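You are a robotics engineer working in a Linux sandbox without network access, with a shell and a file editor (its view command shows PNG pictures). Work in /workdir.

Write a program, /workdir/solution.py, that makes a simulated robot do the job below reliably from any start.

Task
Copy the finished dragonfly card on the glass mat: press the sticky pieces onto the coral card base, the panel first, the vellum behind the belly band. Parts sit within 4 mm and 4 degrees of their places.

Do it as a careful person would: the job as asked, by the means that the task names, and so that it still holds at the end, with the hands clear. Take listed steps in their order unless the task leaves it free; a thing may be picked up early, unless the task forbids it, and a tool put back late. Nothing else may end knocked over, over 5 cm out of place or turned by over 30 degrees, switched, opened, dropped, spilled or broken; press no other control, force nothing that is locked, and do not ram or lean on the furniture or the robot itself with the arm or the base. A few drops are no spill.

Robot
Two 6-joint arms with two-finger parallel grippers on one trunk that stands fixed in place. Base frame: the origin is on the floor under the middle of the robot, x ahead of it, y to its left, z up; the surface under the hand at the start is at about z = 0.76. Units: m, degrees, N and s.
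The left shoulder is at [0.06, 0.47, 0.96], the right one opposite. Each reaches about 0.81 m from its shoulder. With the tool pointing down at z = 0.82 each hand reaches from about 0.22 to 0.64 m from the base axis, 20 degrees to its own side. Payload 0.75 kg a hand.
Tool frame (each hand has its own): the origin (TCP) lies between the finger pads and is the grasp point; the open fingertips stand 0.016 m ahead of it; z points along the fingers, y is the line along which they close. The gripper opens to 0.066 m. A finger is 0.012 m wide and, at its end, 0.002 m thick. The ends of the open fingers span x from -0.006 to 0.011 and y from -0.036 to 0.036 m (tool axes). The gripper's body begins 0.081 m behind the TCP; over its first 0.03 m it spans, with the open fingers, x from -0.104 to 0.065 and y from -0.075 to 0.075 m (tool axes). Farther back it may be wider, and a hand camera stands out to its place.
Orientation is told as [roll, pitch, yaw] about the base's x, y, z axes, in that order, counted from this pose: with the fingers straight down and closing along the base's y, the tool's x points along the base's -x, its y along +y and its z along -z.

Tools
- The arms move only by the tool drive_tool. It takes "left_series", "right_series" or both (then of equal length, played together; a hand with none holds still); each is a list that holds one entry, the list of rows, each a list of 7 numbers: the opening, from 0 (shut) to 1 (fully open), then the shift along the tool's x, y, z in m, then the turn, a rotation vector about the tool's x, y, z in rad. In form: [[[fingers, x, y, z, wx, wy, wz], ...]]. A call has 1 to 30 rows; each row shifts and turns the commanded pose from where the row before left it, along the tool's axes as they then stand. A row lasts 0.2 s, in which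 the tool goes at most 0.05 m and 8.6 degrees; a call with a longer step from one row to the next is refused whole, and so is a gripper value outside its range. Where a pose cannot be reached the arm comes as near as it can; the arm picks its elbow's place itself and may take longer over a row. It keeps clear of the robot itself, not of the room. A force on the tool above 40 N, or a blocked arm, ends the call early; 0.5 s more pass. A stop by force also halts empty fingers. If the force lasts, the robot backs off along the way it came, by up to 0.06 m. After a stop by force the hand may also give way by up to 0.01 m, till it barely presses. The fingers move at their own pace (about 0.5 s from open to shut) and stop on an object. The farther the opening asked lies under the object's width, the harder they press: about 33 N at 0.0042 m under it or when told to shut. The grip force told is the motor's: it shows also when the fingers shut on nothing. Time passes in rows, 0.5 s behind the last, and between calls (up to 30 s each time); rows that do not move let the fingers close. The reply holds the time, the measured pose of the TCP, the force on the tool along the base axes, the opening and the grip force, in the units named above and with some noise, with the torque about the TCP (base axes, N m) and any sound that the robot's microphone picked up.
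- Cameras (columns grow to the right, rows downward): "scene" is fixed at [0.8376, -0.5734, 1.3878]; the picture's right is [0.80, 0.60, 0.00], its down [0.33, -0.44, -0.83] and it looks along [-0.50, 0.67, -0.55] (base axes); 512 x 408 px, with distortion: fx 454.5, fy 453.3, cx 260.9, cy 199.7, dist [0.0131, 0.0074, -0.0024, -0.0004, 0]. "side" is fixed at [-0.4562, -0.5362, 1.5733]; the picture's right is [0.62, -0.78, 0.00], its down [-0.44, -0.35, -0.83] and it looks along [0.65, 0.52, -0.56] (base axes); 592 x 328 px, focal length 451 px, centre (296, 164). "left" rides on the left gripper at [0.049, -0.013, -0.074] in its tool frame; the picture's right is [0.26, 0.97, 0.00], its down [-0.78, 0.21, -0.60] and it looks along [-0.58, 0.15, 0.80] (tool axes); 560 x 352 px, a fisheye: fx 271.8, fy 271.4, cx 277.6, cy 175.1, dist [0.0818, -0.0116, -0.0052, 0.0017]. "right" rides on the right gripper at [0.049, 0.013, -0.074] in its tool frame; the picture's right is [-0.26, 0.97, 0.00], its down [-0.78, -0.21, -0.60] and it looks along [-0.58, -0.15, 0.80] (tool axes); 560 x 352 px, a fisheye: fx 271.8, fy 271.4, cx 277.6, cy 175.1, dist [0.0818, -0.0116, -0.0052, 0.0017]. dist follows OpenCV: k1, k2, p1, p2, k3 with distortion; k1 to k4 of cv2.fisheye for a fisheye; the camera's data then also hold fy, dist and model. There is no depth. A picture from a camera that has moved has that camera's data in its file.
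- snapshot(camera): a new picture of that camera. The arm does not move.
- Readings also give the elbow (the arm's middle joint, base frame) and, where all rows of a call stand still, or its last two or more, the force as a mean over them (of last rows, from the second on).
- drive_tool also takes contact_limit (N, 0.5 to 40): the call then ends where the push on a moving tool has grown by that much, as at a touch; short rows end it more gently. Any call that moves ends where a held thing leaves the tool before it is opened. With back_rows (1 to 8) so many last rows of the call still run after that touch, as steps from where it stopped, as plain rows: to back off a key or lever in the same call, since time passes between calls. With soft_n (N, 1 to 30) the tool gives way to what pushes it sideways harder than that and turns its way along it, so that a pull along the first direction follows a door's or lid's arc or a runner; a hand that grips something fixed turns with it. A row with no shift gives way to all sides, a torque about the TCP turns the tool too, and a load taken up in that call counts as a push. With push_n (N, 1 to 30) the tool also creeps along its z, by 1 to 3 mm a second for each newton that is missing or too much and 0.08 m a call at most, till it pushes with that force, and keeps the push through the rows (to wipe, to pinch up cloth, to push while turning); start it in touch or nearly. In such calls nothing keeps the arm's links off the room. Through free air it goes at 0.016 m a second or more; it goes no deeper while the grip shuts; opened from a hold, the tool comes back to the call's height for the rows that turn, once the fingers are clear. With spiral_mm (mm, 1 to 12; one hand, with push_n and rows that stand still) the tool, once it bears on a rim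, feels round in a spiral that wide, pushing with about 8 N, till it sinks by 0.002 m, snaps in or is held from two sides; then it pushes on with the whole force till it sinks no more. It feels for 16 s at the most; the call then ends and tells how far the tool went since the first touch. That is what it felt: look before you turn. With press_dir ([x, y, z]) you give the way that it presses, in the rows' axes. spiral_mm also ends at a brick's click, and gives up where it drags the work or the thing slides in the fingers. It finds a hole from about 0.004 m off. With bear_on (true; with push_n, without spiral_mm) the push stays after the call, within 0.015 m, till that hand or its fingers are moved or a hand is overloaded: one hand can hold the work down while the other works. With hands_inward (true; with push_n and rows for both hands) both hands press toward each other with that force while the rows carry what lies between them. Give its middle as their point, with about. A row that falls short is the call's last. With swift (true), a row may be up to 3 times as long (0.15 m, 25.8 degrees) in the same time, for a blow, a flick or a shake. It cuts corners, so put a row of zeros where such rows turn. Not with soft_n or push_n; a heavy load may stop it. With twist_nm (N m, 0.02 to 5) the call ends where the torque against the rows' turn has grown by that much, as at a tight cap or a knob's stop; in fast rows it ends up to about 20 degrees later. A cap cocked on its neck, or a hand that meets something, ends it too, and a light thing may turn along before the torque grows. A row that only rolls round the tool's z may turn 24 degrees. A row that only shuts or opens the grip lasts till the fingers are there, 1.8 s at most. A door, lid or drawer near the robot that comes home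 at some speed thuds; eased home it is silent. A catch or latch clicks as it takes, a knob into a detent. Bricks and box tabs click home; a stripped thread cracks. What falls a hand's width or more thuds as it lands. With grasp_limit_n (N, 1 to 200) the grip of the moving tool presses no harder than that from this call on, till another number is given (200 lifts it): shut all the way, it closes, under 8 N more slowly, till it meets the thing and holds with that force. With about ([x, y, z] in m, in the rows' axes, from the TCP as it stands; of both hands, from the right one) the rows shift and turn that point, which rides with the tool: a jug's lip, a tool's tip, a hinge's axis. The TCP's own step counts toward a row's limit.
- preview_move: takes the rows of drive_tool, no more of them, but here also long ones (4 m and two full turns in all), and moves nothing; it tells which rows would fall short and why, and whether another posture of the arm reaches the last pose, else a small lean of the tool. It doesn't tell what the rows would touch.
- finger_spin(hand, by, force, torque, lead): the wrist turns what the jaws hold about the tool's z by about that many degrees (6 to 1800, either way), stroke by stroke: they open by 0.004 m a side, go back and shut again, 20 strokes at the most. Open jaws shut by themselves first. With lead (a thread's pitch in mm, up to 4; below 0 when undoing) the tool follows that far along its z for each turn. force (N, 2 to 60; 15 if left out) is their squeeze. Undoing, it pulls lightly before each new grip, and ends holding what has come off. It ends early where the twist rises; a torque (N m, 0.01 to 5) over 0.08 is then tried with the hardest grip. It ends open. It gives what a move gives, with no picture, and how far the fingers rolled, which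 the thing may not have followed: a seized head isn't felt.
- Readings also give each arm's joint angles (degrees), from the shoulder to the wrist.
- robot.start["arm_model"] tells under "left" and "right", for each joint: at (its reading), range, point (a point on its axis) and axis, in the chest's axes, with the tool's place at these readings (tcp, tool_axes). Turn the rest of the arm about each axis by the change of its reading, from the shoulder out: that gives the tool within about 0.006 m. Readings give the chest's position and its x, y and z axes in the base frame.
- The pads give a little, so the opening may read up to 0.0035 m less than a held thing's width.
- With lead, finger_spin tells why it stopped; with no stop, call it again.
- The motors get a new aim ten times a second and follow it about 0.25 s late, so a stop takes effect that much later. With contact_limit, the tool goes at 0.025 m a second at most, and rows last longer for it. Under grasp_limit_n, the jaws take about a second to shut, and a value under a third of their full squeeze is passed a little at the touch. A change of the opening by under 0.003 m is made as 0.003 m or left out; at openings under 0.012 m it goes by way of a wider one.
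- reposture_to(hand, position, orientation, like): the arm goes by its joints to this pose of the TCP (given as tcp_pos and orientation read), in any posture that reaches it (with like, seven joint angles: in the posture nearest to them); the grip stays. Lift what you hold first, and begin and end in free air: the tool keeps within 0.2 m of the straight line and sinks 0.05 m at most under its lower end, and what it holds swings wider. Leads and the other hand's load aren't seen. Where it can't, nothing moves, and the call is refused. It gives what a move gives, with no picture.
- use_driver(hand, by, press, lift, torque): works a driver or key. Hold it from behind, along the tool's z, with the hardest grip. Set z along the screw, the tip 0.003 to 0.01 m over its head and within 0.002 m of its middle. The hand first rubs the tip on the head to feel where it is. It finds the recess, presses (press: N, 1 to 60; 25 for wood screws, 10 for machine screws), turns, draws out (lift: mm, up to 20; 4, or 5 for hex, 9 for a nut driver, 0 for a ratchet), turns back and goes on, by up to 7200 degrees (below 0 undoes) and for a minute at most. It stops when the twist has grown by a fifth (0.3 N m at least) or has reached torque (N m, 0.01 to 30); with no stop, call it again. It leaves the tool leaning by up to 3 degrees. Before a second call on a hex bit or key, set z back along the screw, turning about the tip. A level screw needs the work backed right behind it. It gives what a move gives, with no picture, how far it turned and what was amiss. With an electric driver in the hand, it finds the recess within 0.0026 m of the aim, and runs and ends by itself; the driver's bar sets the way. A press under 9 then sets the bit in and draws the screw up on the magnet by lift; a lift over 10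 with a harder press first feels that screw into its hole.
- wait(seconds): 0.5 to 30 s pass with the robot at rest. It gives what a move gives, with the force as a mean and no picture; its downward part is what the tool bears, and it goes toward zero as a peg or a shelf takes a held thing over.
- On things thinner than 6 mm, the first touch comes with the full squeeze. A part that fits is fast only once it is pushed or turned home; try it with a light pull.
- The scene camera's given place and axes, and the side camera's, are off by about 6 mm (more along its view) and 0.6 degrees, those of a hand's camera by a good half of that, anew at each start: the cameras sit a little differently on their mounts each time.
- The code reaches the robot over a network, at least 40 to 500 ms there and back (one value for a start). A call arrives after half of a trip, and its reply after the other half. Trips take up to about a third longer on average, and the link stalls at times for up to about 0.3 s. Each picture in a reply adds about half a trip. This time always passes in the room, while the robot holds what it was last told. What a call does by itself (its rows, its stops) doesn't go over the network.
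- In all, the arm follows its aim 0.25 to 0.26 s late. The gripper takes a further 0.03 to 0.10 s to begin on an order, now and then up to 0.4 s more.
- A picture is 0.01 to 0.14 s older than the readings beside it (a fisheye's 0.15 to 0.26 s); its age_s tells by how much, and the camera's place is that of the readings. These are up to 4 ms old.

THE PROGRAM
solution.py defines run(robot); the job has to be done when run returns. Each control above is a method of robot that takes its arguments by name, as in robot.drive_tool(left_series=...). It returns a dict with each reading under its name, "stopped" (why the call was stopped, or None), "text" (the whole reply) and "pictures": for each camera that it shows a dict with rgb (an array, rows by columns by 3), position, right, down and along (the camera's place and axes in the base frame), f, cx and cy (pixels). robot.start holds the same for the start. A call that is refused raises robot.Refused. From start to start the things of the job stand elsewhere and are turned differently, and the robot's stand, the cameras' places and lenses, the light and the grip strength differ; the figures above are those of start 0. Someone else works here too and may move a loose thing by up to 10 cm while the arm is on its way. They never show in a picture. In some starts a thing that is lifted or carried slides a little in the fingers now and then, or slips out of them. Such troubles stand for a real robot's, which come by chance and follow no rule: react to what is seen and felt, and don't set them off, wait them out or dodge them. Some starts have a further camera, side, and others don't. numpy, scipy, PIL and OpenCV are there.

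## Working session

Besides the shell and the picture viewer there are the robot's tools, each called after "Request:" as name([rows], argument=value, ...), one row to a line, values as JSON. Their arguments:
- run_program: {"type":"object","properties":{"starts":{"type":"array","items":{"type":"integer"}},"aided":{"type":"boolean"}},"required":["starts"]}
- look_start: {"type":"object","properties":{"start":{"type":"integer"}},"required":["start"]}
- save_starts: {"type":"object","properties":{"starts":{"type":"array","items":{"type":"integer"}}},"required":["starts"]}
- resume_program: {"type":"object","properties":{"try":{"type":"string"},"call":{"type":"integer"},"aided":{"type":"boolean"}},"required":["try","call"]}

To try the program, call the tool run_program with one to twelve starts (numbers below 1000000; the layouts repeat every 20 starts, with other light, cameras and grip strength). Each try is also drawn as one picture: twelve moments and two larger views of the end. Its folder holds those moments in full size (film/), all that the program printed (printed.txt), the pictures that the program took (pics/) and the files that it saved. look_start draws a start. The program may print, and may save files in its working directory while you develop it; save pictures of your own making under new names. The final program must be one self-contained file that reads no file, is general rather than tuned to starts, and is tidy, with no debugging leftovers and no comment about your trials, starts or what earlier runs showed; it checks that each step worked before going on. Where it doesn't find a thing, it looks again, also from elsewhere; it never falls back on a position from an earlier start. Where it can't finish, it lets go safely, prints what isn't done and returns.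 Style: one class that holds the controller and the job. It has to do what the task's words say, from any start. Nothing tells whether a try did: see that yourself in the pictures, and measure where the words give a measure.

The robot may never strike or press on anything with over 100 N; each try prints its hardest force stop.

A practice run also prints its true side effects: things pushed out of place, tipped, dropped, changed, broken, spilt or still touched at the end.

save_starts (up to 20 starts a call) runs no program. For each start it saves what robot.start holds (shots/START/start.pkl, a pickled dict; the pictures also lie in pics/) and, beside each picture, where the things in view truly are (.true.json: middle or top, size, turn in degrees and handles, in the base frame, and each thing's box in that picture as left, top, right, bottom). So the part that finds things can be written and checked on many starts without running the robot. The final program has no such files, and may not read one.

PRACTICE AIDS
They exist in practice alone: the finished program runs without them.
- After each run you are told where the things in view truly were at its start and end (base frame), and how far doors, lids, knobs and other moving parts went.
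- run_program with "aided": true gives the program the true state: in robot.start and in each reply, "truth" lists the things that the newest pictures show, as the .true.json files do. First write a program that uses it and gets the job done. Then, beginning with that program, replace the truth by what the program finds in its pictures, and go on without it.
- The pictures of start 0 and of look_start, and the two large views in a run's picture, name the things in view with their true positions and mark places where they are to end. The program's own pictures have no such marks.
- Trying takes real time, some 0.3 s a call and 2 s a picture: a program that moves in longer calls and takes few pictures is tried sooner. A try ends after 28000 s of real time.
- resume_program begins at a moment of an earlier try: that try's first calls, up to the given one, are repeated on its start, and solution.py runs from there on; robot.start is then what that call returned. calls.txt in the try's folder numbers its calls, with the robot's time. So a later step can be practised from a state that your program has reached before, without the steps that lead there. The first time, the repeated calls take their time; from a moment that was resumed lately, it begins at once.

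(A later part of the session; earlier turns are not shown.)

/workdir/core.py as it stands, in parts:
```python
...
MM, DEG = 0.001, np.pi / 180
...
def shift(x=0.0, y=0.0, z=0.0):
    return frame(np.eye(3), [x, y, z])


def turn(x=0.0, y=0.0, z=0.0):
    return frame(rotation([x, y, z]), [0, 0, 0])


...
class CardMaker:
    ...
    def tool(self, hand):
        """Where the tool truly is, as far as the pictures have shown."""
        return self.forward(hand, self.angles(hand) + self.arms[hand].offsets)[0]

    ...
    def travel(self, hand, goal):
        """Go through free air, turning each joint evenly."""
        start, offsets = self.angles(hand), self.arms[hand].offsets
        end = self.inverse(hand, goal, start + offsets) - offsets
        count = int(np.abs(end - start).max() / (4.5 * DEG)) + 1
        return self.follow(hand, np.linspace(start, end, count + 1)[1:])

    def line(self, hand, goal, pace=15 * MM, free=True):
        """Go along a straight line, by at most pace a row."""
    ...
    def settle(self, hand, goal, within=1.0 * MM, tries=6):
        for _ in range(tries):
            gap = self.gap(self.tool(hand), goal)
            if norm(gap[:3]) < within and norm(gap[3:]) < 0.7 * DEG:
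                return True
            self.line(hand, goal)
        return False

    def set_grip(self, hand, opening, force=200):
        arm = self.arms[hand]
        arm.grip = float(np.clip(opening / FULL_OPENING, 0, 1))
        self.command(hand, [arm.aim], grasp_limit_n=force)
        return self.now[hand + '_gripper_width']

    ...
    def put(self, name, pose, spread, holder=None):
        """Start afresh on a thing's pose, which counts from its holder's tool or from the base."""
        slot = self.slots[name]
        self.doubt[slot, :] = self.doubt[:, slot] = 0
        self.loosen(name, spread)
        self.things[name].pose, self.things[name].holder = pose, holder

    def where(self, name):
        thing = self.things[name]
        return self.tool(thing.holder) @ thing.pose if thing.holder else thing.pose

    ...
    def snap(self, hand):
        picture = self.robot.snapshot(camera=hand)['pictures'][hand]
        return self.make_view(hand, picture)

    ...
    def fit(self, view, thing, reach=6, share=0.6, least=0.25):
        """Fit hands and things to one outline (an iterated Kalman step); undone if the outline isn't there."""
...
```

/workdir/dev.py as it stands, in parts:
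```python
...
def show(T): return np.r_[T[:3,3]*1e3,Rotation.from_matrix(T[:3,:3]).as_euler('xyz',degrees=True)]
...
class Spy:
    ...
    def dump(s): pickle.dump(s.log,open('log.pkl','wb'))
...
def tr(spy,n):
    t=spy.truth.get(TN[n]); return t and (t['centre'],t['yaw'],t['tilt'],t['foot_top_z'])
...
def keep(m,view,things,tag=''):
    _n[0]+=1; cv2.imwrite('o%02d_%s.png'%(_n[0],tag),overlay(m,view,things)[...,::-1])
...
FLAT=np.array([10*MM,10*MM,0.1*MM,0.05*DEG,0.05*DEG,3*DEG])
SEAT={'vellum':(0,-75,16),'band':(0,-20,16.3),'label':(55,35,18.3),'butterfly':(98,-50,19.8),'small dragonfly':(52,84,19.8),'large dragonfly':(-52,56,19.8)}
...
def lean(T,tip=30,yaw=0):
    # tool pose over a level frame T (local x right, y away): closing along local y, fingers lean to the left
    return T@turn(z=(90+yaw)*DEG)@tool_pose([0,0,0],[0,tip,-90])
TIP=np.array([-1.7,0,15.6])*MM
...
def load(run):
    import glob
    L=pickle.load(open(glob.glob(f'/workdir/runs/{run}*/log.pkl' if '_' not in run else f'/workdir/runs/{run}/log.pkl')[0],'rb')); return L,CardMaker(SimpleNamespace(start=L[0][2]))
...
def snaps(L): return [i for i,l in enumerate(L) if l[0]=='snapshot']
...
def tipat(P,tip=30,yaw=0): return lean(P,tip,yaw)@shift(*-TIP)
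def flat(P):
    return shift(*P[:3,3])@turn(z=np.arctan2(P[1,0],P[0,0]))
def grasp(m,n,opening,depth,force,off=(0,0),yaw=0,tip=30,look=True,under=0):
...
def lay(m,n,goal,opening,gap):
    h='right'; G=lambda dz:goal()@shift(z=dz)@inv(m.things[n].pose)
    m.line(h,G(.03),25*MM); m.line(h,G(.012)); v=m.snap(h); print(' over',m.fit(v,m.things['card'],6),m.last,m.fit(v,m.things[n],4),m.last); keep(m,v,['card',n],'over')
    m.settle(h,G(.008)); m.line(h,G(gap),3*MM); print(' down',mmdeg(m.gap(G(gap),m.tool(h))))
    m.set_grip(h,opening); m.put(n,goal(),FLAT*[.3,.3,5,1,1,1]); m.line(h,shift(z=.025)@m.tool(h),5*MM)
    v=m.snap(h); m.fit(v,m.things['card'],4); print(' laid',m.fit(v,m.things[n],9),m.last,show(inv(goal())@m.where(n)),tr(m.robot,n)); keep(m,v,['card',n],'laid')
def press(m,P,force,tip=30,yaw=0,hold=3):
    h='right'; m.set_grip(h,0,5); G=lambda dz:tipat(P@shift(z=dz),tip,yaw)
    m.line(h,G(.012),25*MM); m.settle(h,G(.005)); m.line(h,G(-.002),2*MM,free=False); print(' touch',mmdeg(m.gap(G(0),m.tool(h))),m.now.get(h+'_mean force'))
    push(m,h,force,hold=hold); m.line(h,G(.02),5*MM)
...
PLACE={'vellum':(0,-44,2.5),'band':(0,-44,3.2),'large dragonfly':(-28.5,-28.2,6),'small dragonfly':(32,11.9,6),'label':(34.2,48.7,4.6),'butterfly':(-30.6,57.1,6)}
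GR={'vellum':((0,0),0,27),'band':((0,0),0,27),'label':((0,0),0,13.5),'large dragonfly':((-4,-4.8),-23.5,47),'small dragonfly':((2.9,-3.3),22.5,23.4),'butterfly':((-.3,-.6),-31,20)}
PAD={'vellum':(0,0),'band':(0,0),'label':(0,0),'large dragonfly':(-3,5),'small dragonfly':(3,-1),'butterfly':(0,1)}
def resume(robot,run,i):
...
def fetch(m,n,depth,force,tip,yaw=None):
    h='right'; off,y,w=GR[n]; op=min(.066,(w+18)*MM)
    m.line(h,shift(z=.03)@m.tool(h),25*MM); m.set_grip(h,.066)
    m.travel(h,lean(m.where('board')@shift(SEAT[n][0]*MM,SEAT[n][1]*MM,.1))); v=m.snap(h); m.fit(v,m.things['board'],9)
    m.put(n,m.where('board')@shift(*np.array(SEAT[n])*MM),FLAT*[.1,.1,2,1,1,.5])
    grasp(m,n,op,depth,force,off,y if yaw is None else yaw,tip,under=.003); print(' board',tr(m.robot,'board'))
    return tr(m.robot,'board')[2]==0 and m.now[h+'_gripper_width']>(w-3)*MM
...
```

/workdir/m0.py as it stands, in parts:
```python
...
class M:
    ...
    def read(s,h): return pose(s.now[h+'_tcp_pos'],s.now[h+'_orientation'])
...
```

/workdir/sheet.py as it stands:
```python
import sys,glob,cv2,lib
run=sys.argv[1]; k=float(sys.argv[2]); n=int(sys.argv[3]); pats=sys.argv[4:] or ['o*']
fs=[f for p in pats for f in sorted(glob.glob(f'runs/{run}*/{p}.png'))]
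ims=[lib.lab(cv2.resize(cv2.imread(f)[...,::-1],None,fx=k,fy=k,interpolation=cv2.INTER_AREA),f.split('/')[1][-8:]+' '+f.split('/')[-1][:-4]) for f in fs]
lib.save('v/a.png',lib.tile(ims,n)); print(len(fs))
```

```bash
cd /workdir; head -n 19 runs/025*/printed.txt | cut -c1-250
```

```text
resumed; differs by [0. 0. 0.]
before [True, True] ([0.385, 0.1, 0.777], -90.0) [(([0.386, 0.099, 0.779], -90.0), array([ 4.49, -2.59,  0.  ]))]
card pushed? [True, True] ([0.385, 0.1, 0.777], -90.0) [(([0.386, 0.099, 0.779], -90.0), array([ 4.9 , -2.41, -0.01]))]
[-0.15 -0.09 -0.12  0.04 -0.14 -0.13]
[ 1.92 -3.21  0.29  0.06 -0.07 -0.26] [ 0.5   0.17 -1.57 -0.01  0.46  0.34]
panel pushed [True, True] ([0.385, 0.101, 0.777], -90.0) [(([0.386, 0.1, 0.779], -90.0), array([ 5.  , -2.65, -0.03]))]
label hover True (113, 113, 113) [ 405.55 -193.37  784.44    0.     -0.    -95.41]
 down [ 0.62  0.99  1.14  0.12 -0.27 -0.16]
 grip 0.0127 6.8 [-0.63  1.73  1.7   0.1  -0.14  0.06]
 lifted False (39, 70, 113) [ 407.57 -192.4   810.92    0.43    0.11  -95.7 ] 0.0127 ([0.403, -0.19, 0.81], -95.0, 0, [0.809, 0.812])
 board ([0.371, -0.134, 0.771], -95.0, 0, [0.76, 0.782])
 over True (61, 61, 156) True (69, 71, 113)
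 down [-0.45 -0.   -0.81 -0.16  0.   -0.01]
 laid True (113, 113, 113) [ 0.28 -0.78  0.48 -0.01 -0.    0.08] ([0.433, 0.066, 0.781], -90.0, 0, [0.78, 0.782])
 touch [ 0.91  1.15  0.51  0.3  -0.15  0.04] None
 push 10 [ 0.    2.87  0.93 -4.11  0.96  0.  ] moved [ 0.07 -0.03 -0.51 -1.28 -1.8   1.12] [-3.18, 1.35, 22.17]
pressed [True, False, True] ([0.385, 0.1, 0.777], -90.0) [(([0.386, 0.099, 0.779], -90.0), array([ 4.69, -2.29,  0.05])), (([0.433, 0.066, 0.781], -90.0), array([34.48, 48.03,  0.13]))]
[ 1.73  0.28  0.48  0.46 -0.4  -0.16]
label pushed [True, False, False] ([0.385, 0.1, 0.777], -90.0) [(([0.386, 0.099, 0.779], -90.0), array([ 4.76, -2.47,  0.14])), (([0.44, 0.065, 0.781], -90.0), array([34.47, 47.9 ,  0.22]))]
```

```bash
cd /workdir; cat > e20.py <<'E'
def run(robot):
    spy,m=resume(robot,'019',68); h='right'
    try:
        m.set_grip(h,0,5); G=lambda x,dz,y=0:tipat(flat(m.where('card'))@shift(x,y,dz),25)
        m.line(h,G(.07,.02)); v=m.snap(h); m.fit(v,m.things['card'],4); m.fit(v,m.things['panel'],4); print('before',tr(spy,'panel'),tr(spy,'card'))
        m.settle(h,G(.07,.006)); m.line(h,G(.07,.0008),2*MM); m.settle(h,G(.07,.0008),.5*MM,tries=3)
        for x in (.062,.058,.054):
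            m.line(h,G(x,.0008,(.07-x)*.7),1*MM,free=False); m.snap(h); print(x,show(inv(m.where('card'))@m.tool(h)@shift(*TIP))[:3],m.now['right_ft_force'],tr(spy,'panel'),tr(spy,'card'))
        m.line(h,G(.07,.02))
        n='vellum'; m.line(h,shift(z=.03)@m.tool(h),25*MM); m.set_grip(h,.045)
        m.travel(h,lean(m.where('board')@shift(SEAT[n][0]*MM,SEAT[n][1]*MM,.1))); v=m.snap(h); m.fit(v,m.things['board'],9)
        m.put(n,m.where('board')@shift(*np.array(SEAT[n])*MM),FLAT*[.1,.1,2,1,1,.5])
        x=.014; depth=.007; G=lambda dz:tipat(flat(m.where(n))@shift(x,0,dz-depth))
        m.line(h,G(.03),25*MM); m.line(h,G(.019)); v=m.snap(h); print('TRY',x,m.fit(v,m.things[n],9),m.last)
        m.settle(h,G(.015)); m.line(h,G(0),4*MM); m.settle(h,G(0),tries=2); m.set_grip(h,0,4)
        def look(tag): v=m.snap(h); keep(m,v,[],'v'+tag); print('  ',tag,round((m.tool(h)@shift(*TIP))[2,3]*1e3+depth*1e3,1),m.now[h+'_gripper_width'],tr(spy,n),tr(spy,'board')[2:])
        for dz in (10,25,35,45,60):
            m.line(h,G(dz*MM),3*MM); look(str(dz))
        G=lambda dz:tipat(flat(m.where('card'))@shift(x,-.044,.002+dz-depth))
        m.line(h,G(.06))
        for dz in (45,30,20,13,8):
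            m.line(h,G(dz*MM),3*MM); look('d%d'%dz); keep(m,m.snap('scene') if 0 else m.snap(h),[],'x') if 0 else 0
        m.set_grip(h,.04); m.line(h,G(.04),5*MM); look('end')
    finally: spy.dump()
E
cat core.py dev.py e20.py > solution.py
```

```text
(no output)
```

Request:
resume_program(try="019_start0", call=68, aided=true)

```text
start 0: the program ran to its end; ended at 203 s after 49 calls; force stops 0; side effects: none; picture: runs/026_start0/film.png
truly, at the start (base frame, m): embossed coral panel middle [0.377, 0.284, 0.799], turned -90.0 degrees; vellum strip middle [0.296, -0.127, 0.782], turned -95.0 degrees; pearled belly band middle [0.351, -0.132, 0.783], turned -95.0 degrees; sentiment label middle [0.401, -0.192, 0.783], turned -95.0 degrees; die-cut butterfly middle [0.312, -0.227, 0.784], turned -95.0 degrees; small dragonfly middle [0.45, -0.194, 0.784], turned -95.0 degrees; large dragonfly middle [0.432, -0.088, 0.784], turned -95.0 degrees; topper board middle [0.371, -0.134, 0.771], turned -95.0 degrees; coral card base middle [0.385, 0.1, 0.777], turned -90.0 degrees; card platform middle [0.385, 0.1, 0.769], turned -90.0 degrees; yellow blending tool middle [0.56, -0.255, 0.796], turned -90.0 degrees; pink dye pad lid middle [0.586, -0.105, 0.778], turned -67.0 degrees; pink dye ink pad middle [0.586, -0.105, 0.773], turned -67.0 degrees; coral dye pad lid middle [0.602, -0.143, 0.778], turned -67.0 degrees; panel board middle [0.377, 0.284, 0.779], turned -90.0 degrees; coral dye ink pad middle [0.602, -0.143, 0.773], turned -67.0 degrees
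truly, at the end (base frame, m): embossed coral panel middle [0.386, 0.1, 0.779], turned -90.0 degrees; vellum strip middle [0.341, 0.101, 0.781], turned -90.0 degrees; pearled belly band middle [0.352, -0.133, 0.783], turned -95.0 degrees; sentiment label middle [0.402, -0.193, 0.783], turned -95.0 degrees; die-cut butterfly middle [0.314, -0.229, 0.784], turned -95.0 degrees; small dragonfly middle [0.451, -0.195, 0.784], turned -95.0 degrees; large dragonfly middle [0.432, -0.088, 0.784], turned -95.0 degrees; coral card base middle [0.385, 0.101, 0.777], turned -90.0 degrees; card platform middle [0.386, 0.101, 0.769], turned -90.0 degrees; panel board middle [0.377, 0.284, 0.779], turned -90.0 degrees; topper board middle [0.372, -0.135, 0.771], turned -95.0 degrees; orange card flap middle [0.634, 0.026, 0.768], turned to -0.0 degrees (shut 0.0, open 178.0); pink dye pad lid middle [0.586, -0.105, 0.778], turned -67.0 degrees; pink dye ink pad middle [0.586, -0.105, 0.773], turned -67.0 degrees; coral dye pad lid middle [0.602, -0.143, 0.778], turned -67.0 degrees; orange greeting card middle [0.676, 0.012, 0.767], turned -112.0 degrees
truly, parts that move: orange card flap turns from 0 (shut) to 178 (open) degrees: -0 at the start, -0 to -0 on the way, -0 at the end
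resumed; differs by [0. 0. 0.]
before ([0.386, 0.099, 0.779], -90.0, 0, [0.778, 0.78]) ([0.385, 0.1, 0.777], -90.0, 0, [0.776, 0.778])
0.062 [63.22  4.51  1.16] [-12.6, -16.4, 5.6] ([0.386, 0.1, 0.779], -90.0, 0, [0.777, 0.78]) ([0.386, 0.101, 0.777], -90.0, 0, [0.776, 0.777])
0.058 [58.54  8.97  2.53] [-11.5, -15.4, 4.8] ([0.387, 0.101, 0.779], -90.0, 0, [0.777, 0.78]) ([0.386, 0.102, 0.777], -90.0, 0, [0.776, 0.777])
0.054 [53.92 12.01  2.98] [-10.3, -12.5, 3.4] ([0.387, 0.101, 0.779], -90.0, 0, [0.777, 0.78]) ([0.386, 0.102, 0.777], -90.0, 0, [0.776, 0.777])
TRY 0.014 True (117, 117, 148)
   10 792.8 0.0268 ([0.297, -0.127, 0.788], -95.0, 31, [0.782, 0.795]) (0, [0.76, 0.782])
   25 807.5 0.0268 ([0.298, -0.129, 0.792], -95.0, 18, [0.775, 0.81]) (0, [0.76, 0.782])
   35 817.4 0.0268 ([0.297, -0.132, 0.798], -95.0, 18, [0.777, 0.82]) (0, [0.76, 0.782])
   45 827.0 0.0268 ([0.296, -0.133, 0.808], -95.0, 19, [0.786, 0.83]) (0, [0.76, 0.782])
   60 843.0 0.0268 ([0.295, -0.133, 0.824], -95.0, 19, [0.802, 0.845]) (0, [0.76, 0.782])
   d45 825.7 0.0268 ([0.341, 0.094, 0.806], -90.0, 19, [0.785, 0.828]) (0, [0.76, 0.782])
   d30 810.3 0.0268 ([0.341, 0.098, 0.796], -90.0, 19, [0.78, 0.813]) (0, [0.76, 0.782])
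   d20 800.3 0.0268 ([0.341, 0.1, 0.791], -90.0, 19, [0.78, 0.803]) (0, [0.76, 0.782])
   d13 792.1 0.0268 ([0.342, 0.101, 0.787], -90.0, 19, [0.78, 0.795]) (0, [0.76, 0.782])
   d8 788.9 0.0268 ([0.341, 0.102, 0.786], -90.0, 19, [0.78, 0.791]) (0, [0.76, 0.782])
   end 813.9 0.0397 ([0.341, 0.101, 0.781], -90.0, 1, [0.78, 0.782]) (0, [0.76, 0.782])
```

```bash
cd /workdir; python sheet.py 026 0.42 4 'o*_v*'
```

```text
11
```

View /workdir/v/a.png

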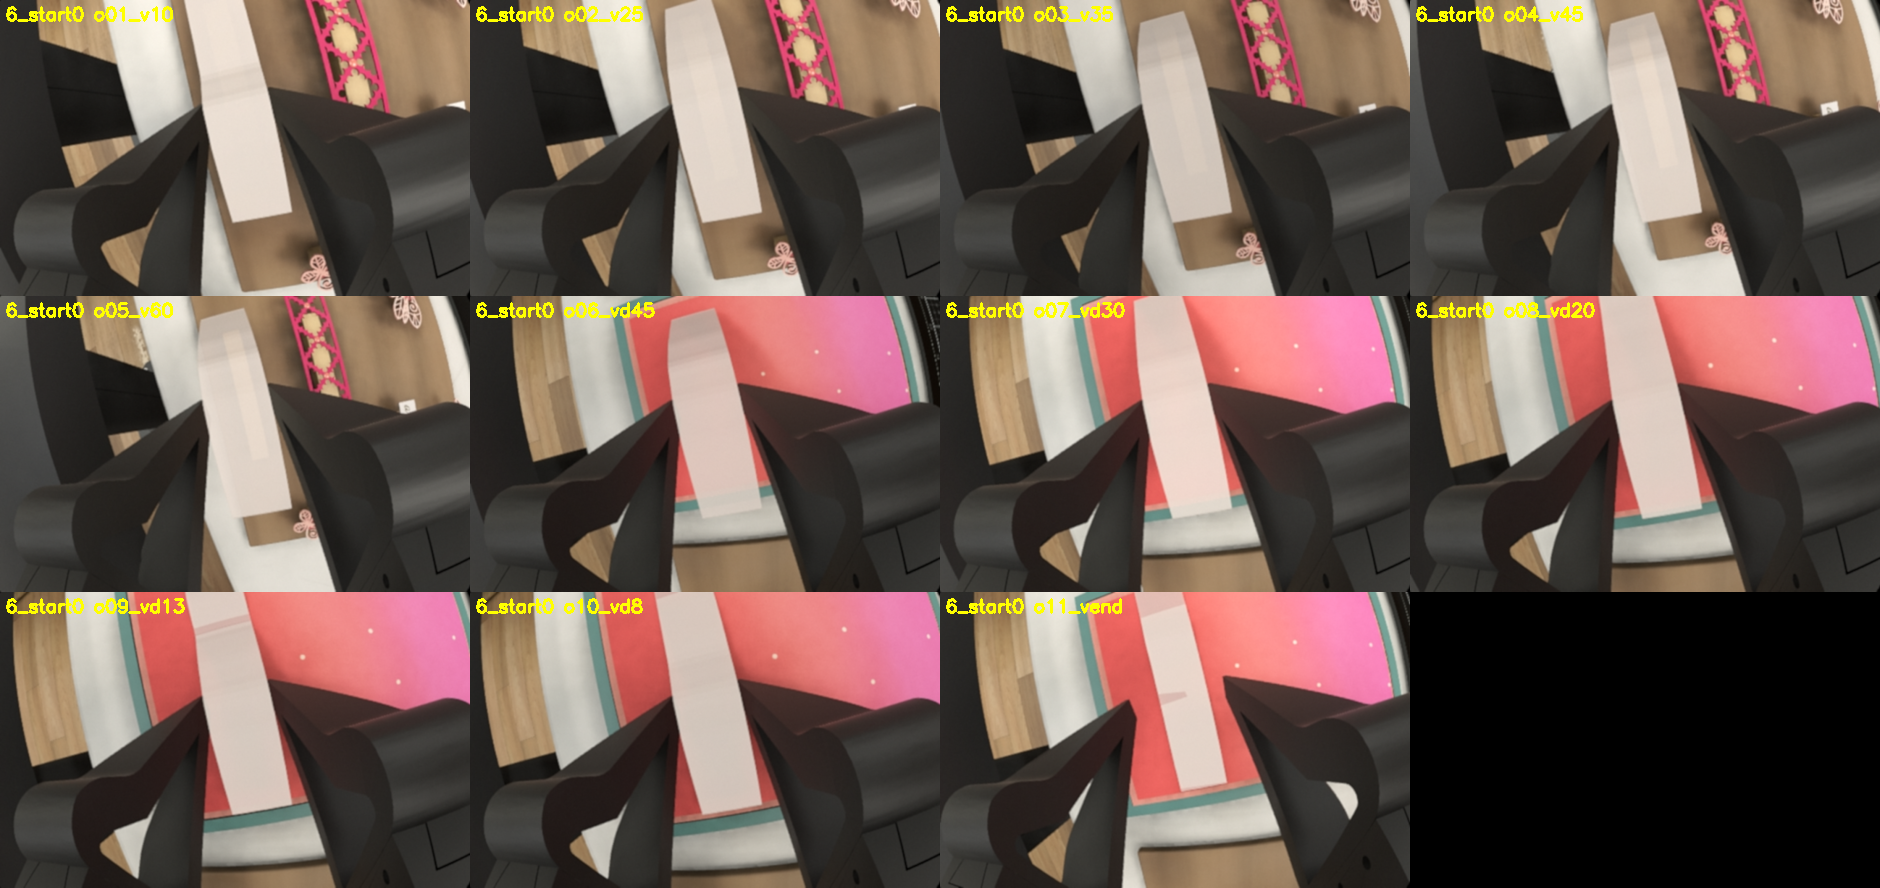

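```bash
cd /workdir; tail -3 runs/026*/calls.txt; cat > e21.py <<'E'
def run(robot):
    spy,m=resume(robot,'026',117); h='right'
    try:
        v=m.snap(h); print(m.fit(v,m.things['card'],4),m.last,m.fit(v,m.things['panel'],4),m.last)
        n='vellum'; goal=lambda:m.where('card')@shift(*np.array(PLACE[n])*MM); m.put(n,goal(),FLAT*[.3,.3,3,1,1,1])
        m.line(h,tipat(goal()@shift(z=.04))); v=m.snap(h); print(m.fit(v,m.things[n],6),m.last); keep(m,v,['card',n],'vel')
        for x in (0,.045,-.045): press(m,flat(m.where(n))@shift(x=x),10,30,hold=8)
        m.snap(h); print(tr(spy,n))
        for n,tip in (('band',30),('label',33)):
            fetch(m,n,.002,4,tip); w=GR[n][2]*MM
            lay(m,n,goal,w+.013,.001)
            for x in ((0,.04,-.04) if n=='band' else (0,.015,-.015)): press(m,flat(m.where(n))@shift(x=x),10,tip,hold=8)
            m.snap(h); print(' PRESSED',tr(spy,n),tr(spy,'card'))
            P=m.where(n); grasp(m,n,w+.018,.002,4,tip=tip,look=False); print(tr(spy,'card'))
            if tr(spy,n)[0][2]<.79: print('STUCK'); m.put(n,P,FLAT*.1)
            else: print('LOOSE'); lay(m,n,goal,w+.013,.001)
    finally: spy.dump()
E
cat core.py dev.py e21.py > solution.py
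```

```text
115 199.2 s drive_tool
116 201.8 s drive_tool
117 202.3 s snapshot
```

Request:
resume_program(try="026_start0", call=117, aided=true)

```text
start 0: the program ran to its end; ended at 514 s after 185 calls; force stops 0; side effects: none; picture: runs/027_start0/film.png
truly, at the start (base frame, m): embossed coral panel middle [0.377, 0.284, 0.799], turned -90.0 degrees; vellum strip middle [0.296, -0.127, 0.782], turned -95.0 degrees; pearled belly band middle [0.351, -0.132, 0.783], turned -95.0 degrees; sentiment label middle [0.401, -0.192, 0.783], turned -95.0 degrees; die-cut butterfly middle [0.312, -0.227, 0.784], turned -95.0 degrees; small dragonfly middle [0.45, -0.194, 0.784], turned -95.0 degrees; large dragonfly middle [0.432, -0.088, 0.784], turned -95.0 degrees; topper board middle [0.371, -0.134, 0.771], turned -95.0 degrees; coral card base middle [0.385, 0.1, 0.777], turned -90.0 degrees; card platform middle [0.385, 0.1, 0.769], turned -90.0 degrees; yellow blending tool middle [0.56, -0.255, 0.796], turned -90.0 degrees; pink dye pad lid middle [0.586, -0.105, 0.778], turned -67.0 degrees; pink dye ink pad middle [0.586, -0.105, 0.773], turned -67.0 degrees; coral dye pad lid middle [0.602, -0.143, 0.778], turned -67.0 degrees; panel board middle [0.377, 0.284, 0.779], turned -90.0 degrees; coral dye ink pad middle [0.602, -0.143, 0.773], turned -67.0 degrees
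truly, at the end (base frame, m): embossed coral panel middle [0.387, 0.096, 0.779], turned -90.0 degrees; vellum strip middle [0.342, 0.096, 0.781], turned -90.0 degrees; pearled belly band middle [0.341, 0.098, 0.782], turned -90.0 degrees; sentiment label middle [0.433, 0.063, 0.782], turned -90.0 degrees; die-cut butterfly middle [0.315, -0.229, 0.784], turned -95.0 degrees; small dragonfly middle [0.452, -0.195, 0.784], turned -95.0 degrees; large dragonfly middle [0.433, -0.088, 0.784], turned -95.0 degrees; coral card base middle [0.386, 0.096, 0.777], turned -90.0 degrees; card platform middle [0.386, 0.1, 0.769], turned -90.0 degrees; orange card flap middle [0.634, 0.026, 0.768], turned to -0.0 degrees (shut 0.0, open 178.0); topper board middle [0.373, -0.135, 0.771], turned -95.0 degrees; panel board middle [0.377, 0.284, 0.779], turned -90.0 degrees; pink dye pad lid middle [0.586, -0.105, 0.778], turned -67.0 degrees; pink dye ink pad middle [0.586, -0.105, 0.773], turned -67.0 degrees; orange greeting card middle [0.676, 0.012, 0.767], turned -112.0 degrees; coral dye pad lid middle [0.602, -0.143, 0.778], turned -67.0 degrees
truly, parts that move: orange card flap turns from 0 (shut) to 178 (open) degrees: -0 at the start, -0 to -0 on the way, -0 at the end; dragonfly greeting card front turns from 0 (shut) to 178 (open) degrees: -0 at the start, -0 to -0 on the way, -0 at the end
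0.    2.96  0.96 -2.87  1.28  0.  ] moved [-0.07 -0.56 -1.11 -0.68 -1.19  0.75] [-2.89, -0.87, 19.91]
 PRESSED ([0.34, 0.101, 0.781], -90.0, 0, [0.781, 0.782]) ([0.385, 0.1, 0.777], -90.0, 0, [0.776, 0.778])
band hover True (127, 141, 148) [342.91 100.79 781.32  -0.01   0.03 -90.38]
 down [ 0.23  0.41  1.99  0.09  0.05 -0.16]
 grip 0.0268 3.2 [ 1.93  0.57  2.18  0.16  0.07 -0.18]
 lifted True (109, 110, 148) [345.32 100.6  805.87  -0.37   0.2  -90.48] 0.0268 ([0.343, 0.101, 0.805], -90.0, 0, [0.805, 0.806])
([0.387, 0.1, 0.801], -90.0, 0, [0.8, 0.802])
LOOSE
 over False (26, 49, 156) True (109, 110, 148)
 down [ 0.05  0.29  0.75 -0.01 -0.01  0.04]
 laid True (147, 148, 148) [-1.93 -0.14  0.09  0.    0.01  0.22] ([0.341, 0.101, 0.782], -89.0, 1, [0.781, 0.783])
label hover True (113, 113, 113) [ 406.37 -194.32  784.43    0.01   -0.01  -95.1 ]
 down [ 0.05  0.22 -0.27  0.07  0.07  0.01]
 grip 0.0129 4.2 [ 1.91  1.14  2.    0.26 -0.46 -0.08]
 lifted False (40, 76, 113) [ 407.19 -194.8   809.91    0.32   -0.04  -95.29] 0.0129 ([0.406, -0.192, 0.81], -95.0, 1, [0.809, 0.812])
 board ([0.373, -0.135, 0.771], -95.0, 0, [0.76, 0.782])
 over True (59, 60, 156) True (75, 77, 113)
 down [-1.8   0.01 -0.79 -0.11  0.16  0.03]
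 laid True (113, 113, 113) [ 0.15 -2.37  0.64 -0.    0.    0.31] ([0.432, 0.065, 0.782], -89.0, 1, [0.781, 0.784])
 touch [ 1.31  0.44  0.73  0.09  0.03 -0.35] None
 push 10 [ 0.    2.86  0.92 -4.14  0.93  0.  ] moved [-0.31 -0.2  -0.27 -1.35 -1.77  1.33] [-6.25, -0.81, 20.7]
 touch [ 0.64  0.46  0.93  0.18  0.15 -0.22] None
 push 10 [ 0.    2.8   0.9  -4.18  0.84  0.  ] moved [-0.14  0.   -0.63 -0.89 -1.6   1.26] [0.75, 4.57, 22.94]
 touch [-0.79 -0.39  0.58 -0.02  0.49 -0.02] None
 push 10 [ 0.    2.91  0.93 -4.21  0.98  0.  ] moved [ 0.01 -1.26 -0.81 -1.01 -1.33  1.02] [1.1, 5.07, 22.84]
 PRESSED ([0.432, 0.061, 0.782], -89.0, 1, [0.781, 0.784]) ([0.386, 0.096, 0.777], -90.0, 1, [0.776, 0.779])
label hover True (86, 113, 113) [434.32  64.24 783.03  -0.03   0.01 -89.61]
 down [-0.09 -0.32 -0.24 -0.14  0.01 -0.14]
 grip 0.0129 3.9 [-1.92  1.54 -0.42 -0.07 -0.    0.05]
 lifted True (46, 63, 113) [432.57  63.5  811.86   1.36  -0.05 -87.58] 0.0129 ([0.43, 0.065, 0.81], -88.0, 1, [0.809, 0.811])
([0.386, 0.097, 0.777], -90.0, 1, [0.776, 0.779])
LOOSE
 over True (54, 61, 156) True (54, 68, 113)
 down [-0.91  0.74  0.69 -0.12  0.19 -0.08]
 laid True (113, 113, 113) [-1.09 -1.86  0.42 -0.   -0.   -0.11] ([0.433, 0.063, 0.782], -90.0, 1, [0.781, 0.784])
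```

```bash
cd /workdir; grep -v -E "^ (touch|push)" runs/027*/printed.txt | head -n 22 | cut -c1-200
```

```text
resumed; differs by [-0.  0.  0.]
True (53, 55, 156) True (49, 55, 148)
True (148, 148, 148)
([0.341, 0.1, 0.781], -90.0, 0, [0.78, 0.781])
band hover True (141, 141, 148) [ 355.24 -135.44  782.28    0.      0.    -95.69]
 down [ 2.02 -0.37  0.56  0.   -0.45 -0.42]
 grip 0.0264 4.4 [ 0.38 -0.31  1.25 -0.24 -0.28 -0.04]
 lifted True (110, 110, 148) [ 355.4  -138.57  806.67    0.27    0.2   -95.99] 0.0264 ([0.352, -0.136, 0.808], -95.0, 0, [0.807, 0.808])
 board ([0.373, -0.135, 0.771], -95.0, 0, [0.76, 0.782])
 over True (45, 52, 156) True (110, 110, 148)
 down [-1.19 -0.32  1.31 -0.37  0.09 -0.14]
 laid True (123, 148, 148) [-1.32 -1.38  0.44  0.    0.   -0.19] ([0.34, 0.101, 0.782], -90.0, 1, [0.781, 0.783])
 PRESSED ([0.34, 0.101, 0.781], -90.0, 0, [0.781, 0.782]) ([0.385, 0.1, 0.777], -90.0, 0, [0.776, 0.778])
band hover True (127, 141, 148) [342.91 100.79 781.32  -0.01   0.03 -90.38]
 down [ 0.23  0.41  1.99  0.09  0.05 -0.16]
 grip 0.0268 3.2 [ 1.93  0.57  2.18  0.16  0.07 -0.18]
 lifted True (109, 110, 148) [345.32 100.6  805.87  -0.37   0.2  -90.48] 0.0268 ([0.343, 0.101, 0.805], -90.0, 0, [0.805, 0.806])
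([0.387, 0.1, 0.801], -90.0, 0, [0.8, 0.802])
LOOSE
 over False (26, 49, 156) True (109, 110, 148)
 down [ 0.05  0.29  0.75 -0.01 -0.01  0.04]
 laid True (147, 148, 148) [-1.93 -0.14  0.09  0.    0.01  0.22] ([0.341, 0.101, 0.782], -89.0, 1, [0.781, 0.783])
```

```bash
cd /workdir; python - <<'E'
exec(open('core.py').read()); exec(open('dev.py').read())
L,m=load('027'); print([i for i in snaps(L) if i>117])
E
cat > e22.py <<'E'
def run(robot):
    spy,m=resume(robot,'027',CALL); h='right'
    try:
        for n,tip,yaw,F in (('large dragonfly',32,-16,10),('label',33,0,10),('small dragonfly',30,22.5,5),('butterfly',36,-23,10)):
            goal=lambda:m.where('card')@shift(*np.array(PLACE[n])*MM)
            fetch(m,n,.0025,4,tip,yaw); w=GR[n][2]*MM
            lay(m,n,goal,w+.013,.001)
            press(m,flat(m.where(n))@shift(*np.array(PAD[n])*MM),F,tip,min(yaw,0),hold=8)
            m.snap(h); print(' PRESSED',tr(spy,n),tr(spy,'card'))
        n='band'; grasp(m,n,.045,.002,10,off=(20,0),look=False); print(tr(spy,'card'))
        m.line(h,shift(z=.13)@m.tool(h),8*MM); T=m.tool(h); B=m.where(n)
        for a in (25,50,70):
            m.line(h,B@turn(x=-a*DEG)@inv(B)@T,8*MM); m.snap(h); spy.snapshot(camera='scene'); print(a,[tr(spy,k) for k in ('card','label','large dragonfly','small dragonfly','butterfly')])
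    finally: spy.dump()
E
```

```text
[118, 120, 142, 146, 150, 158, 161, 167, 191, 195, 207, 210, 216, 220, 224, 234, 237, 242, 276, 280, 292, 295, 302]
```

```bash
cd /workdir; ls; wc -l core.py dev.py e22.py; cat e22.py
```

```text
core.py
dev.py
dev_head.py
dump.py
dump2.py
e1.py
e10.py
e11.py
e12.py
e13.py
e14.py
e15.py
e16.py
e17.py
e18.py
e19.py
e2.py
e20.py
e21.py
e22.py
e3.py
e4.py
e5.py
e6.py
e7.py
e8.py
e9.py
fit.py
kin.py
lay.py
lib.py
m0.py
pics
runs
sheet.py
shots
solution.py
start0
t1.py
t10.py
t11.py
t12.py
t13.py
t14.py
t15.py
t16.py
t17.py
t2.py
t3.py
t4.py
t5.py
t6.py
t7.py
t8.py
t9.py
v
  467 core.py
  183 dev.py
   14 e22.py
  664 total
def run(robot):
    spy,m=resume(robot,'027',CALL); h='right'
    try:
        for n,tip,yaw,F in (('large dragonfly',32,-16,10),('label',33,0,10),('small dragonfly',30,22.5,5),('butterfly',36,-23,10)):
            goal=lambda:m.where('card')@shift(*np.array(PLACE[n])*MM)
            fetch(m,n,.0025,4,tip,yaw); w=GR[n][2]*MM
            lay(m,n,goal,w+.013,.001)
            press(m,flat(m.where(n))@shift(*np.array(PAD[n])*MM),F,tip,min(yaw,0),hold=8)
            m.snap(h); print(' PRESSED',tr(spy,n),tr(spy,'card'))
        n='band'; grasp(m,n,.045,.002,10,off=(20,0),look=False); print(tr(spy,'card'))
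        m.line(h,shift(z=.13)@m.tool(h),8*MM); T=m.tool(h); B=m.where(n)
        for a in (25,50,70):
            m.line(h,B@turn(x=-a*DEG)@inv(B)@T,8*MM); m.snap(h); spy.snapshot(camera='scene'); print(a,[tr(spy,k) for k in ('card','label','large dragonfly','small dragonfly','butterfly')])
    finally: spy.dump()
```

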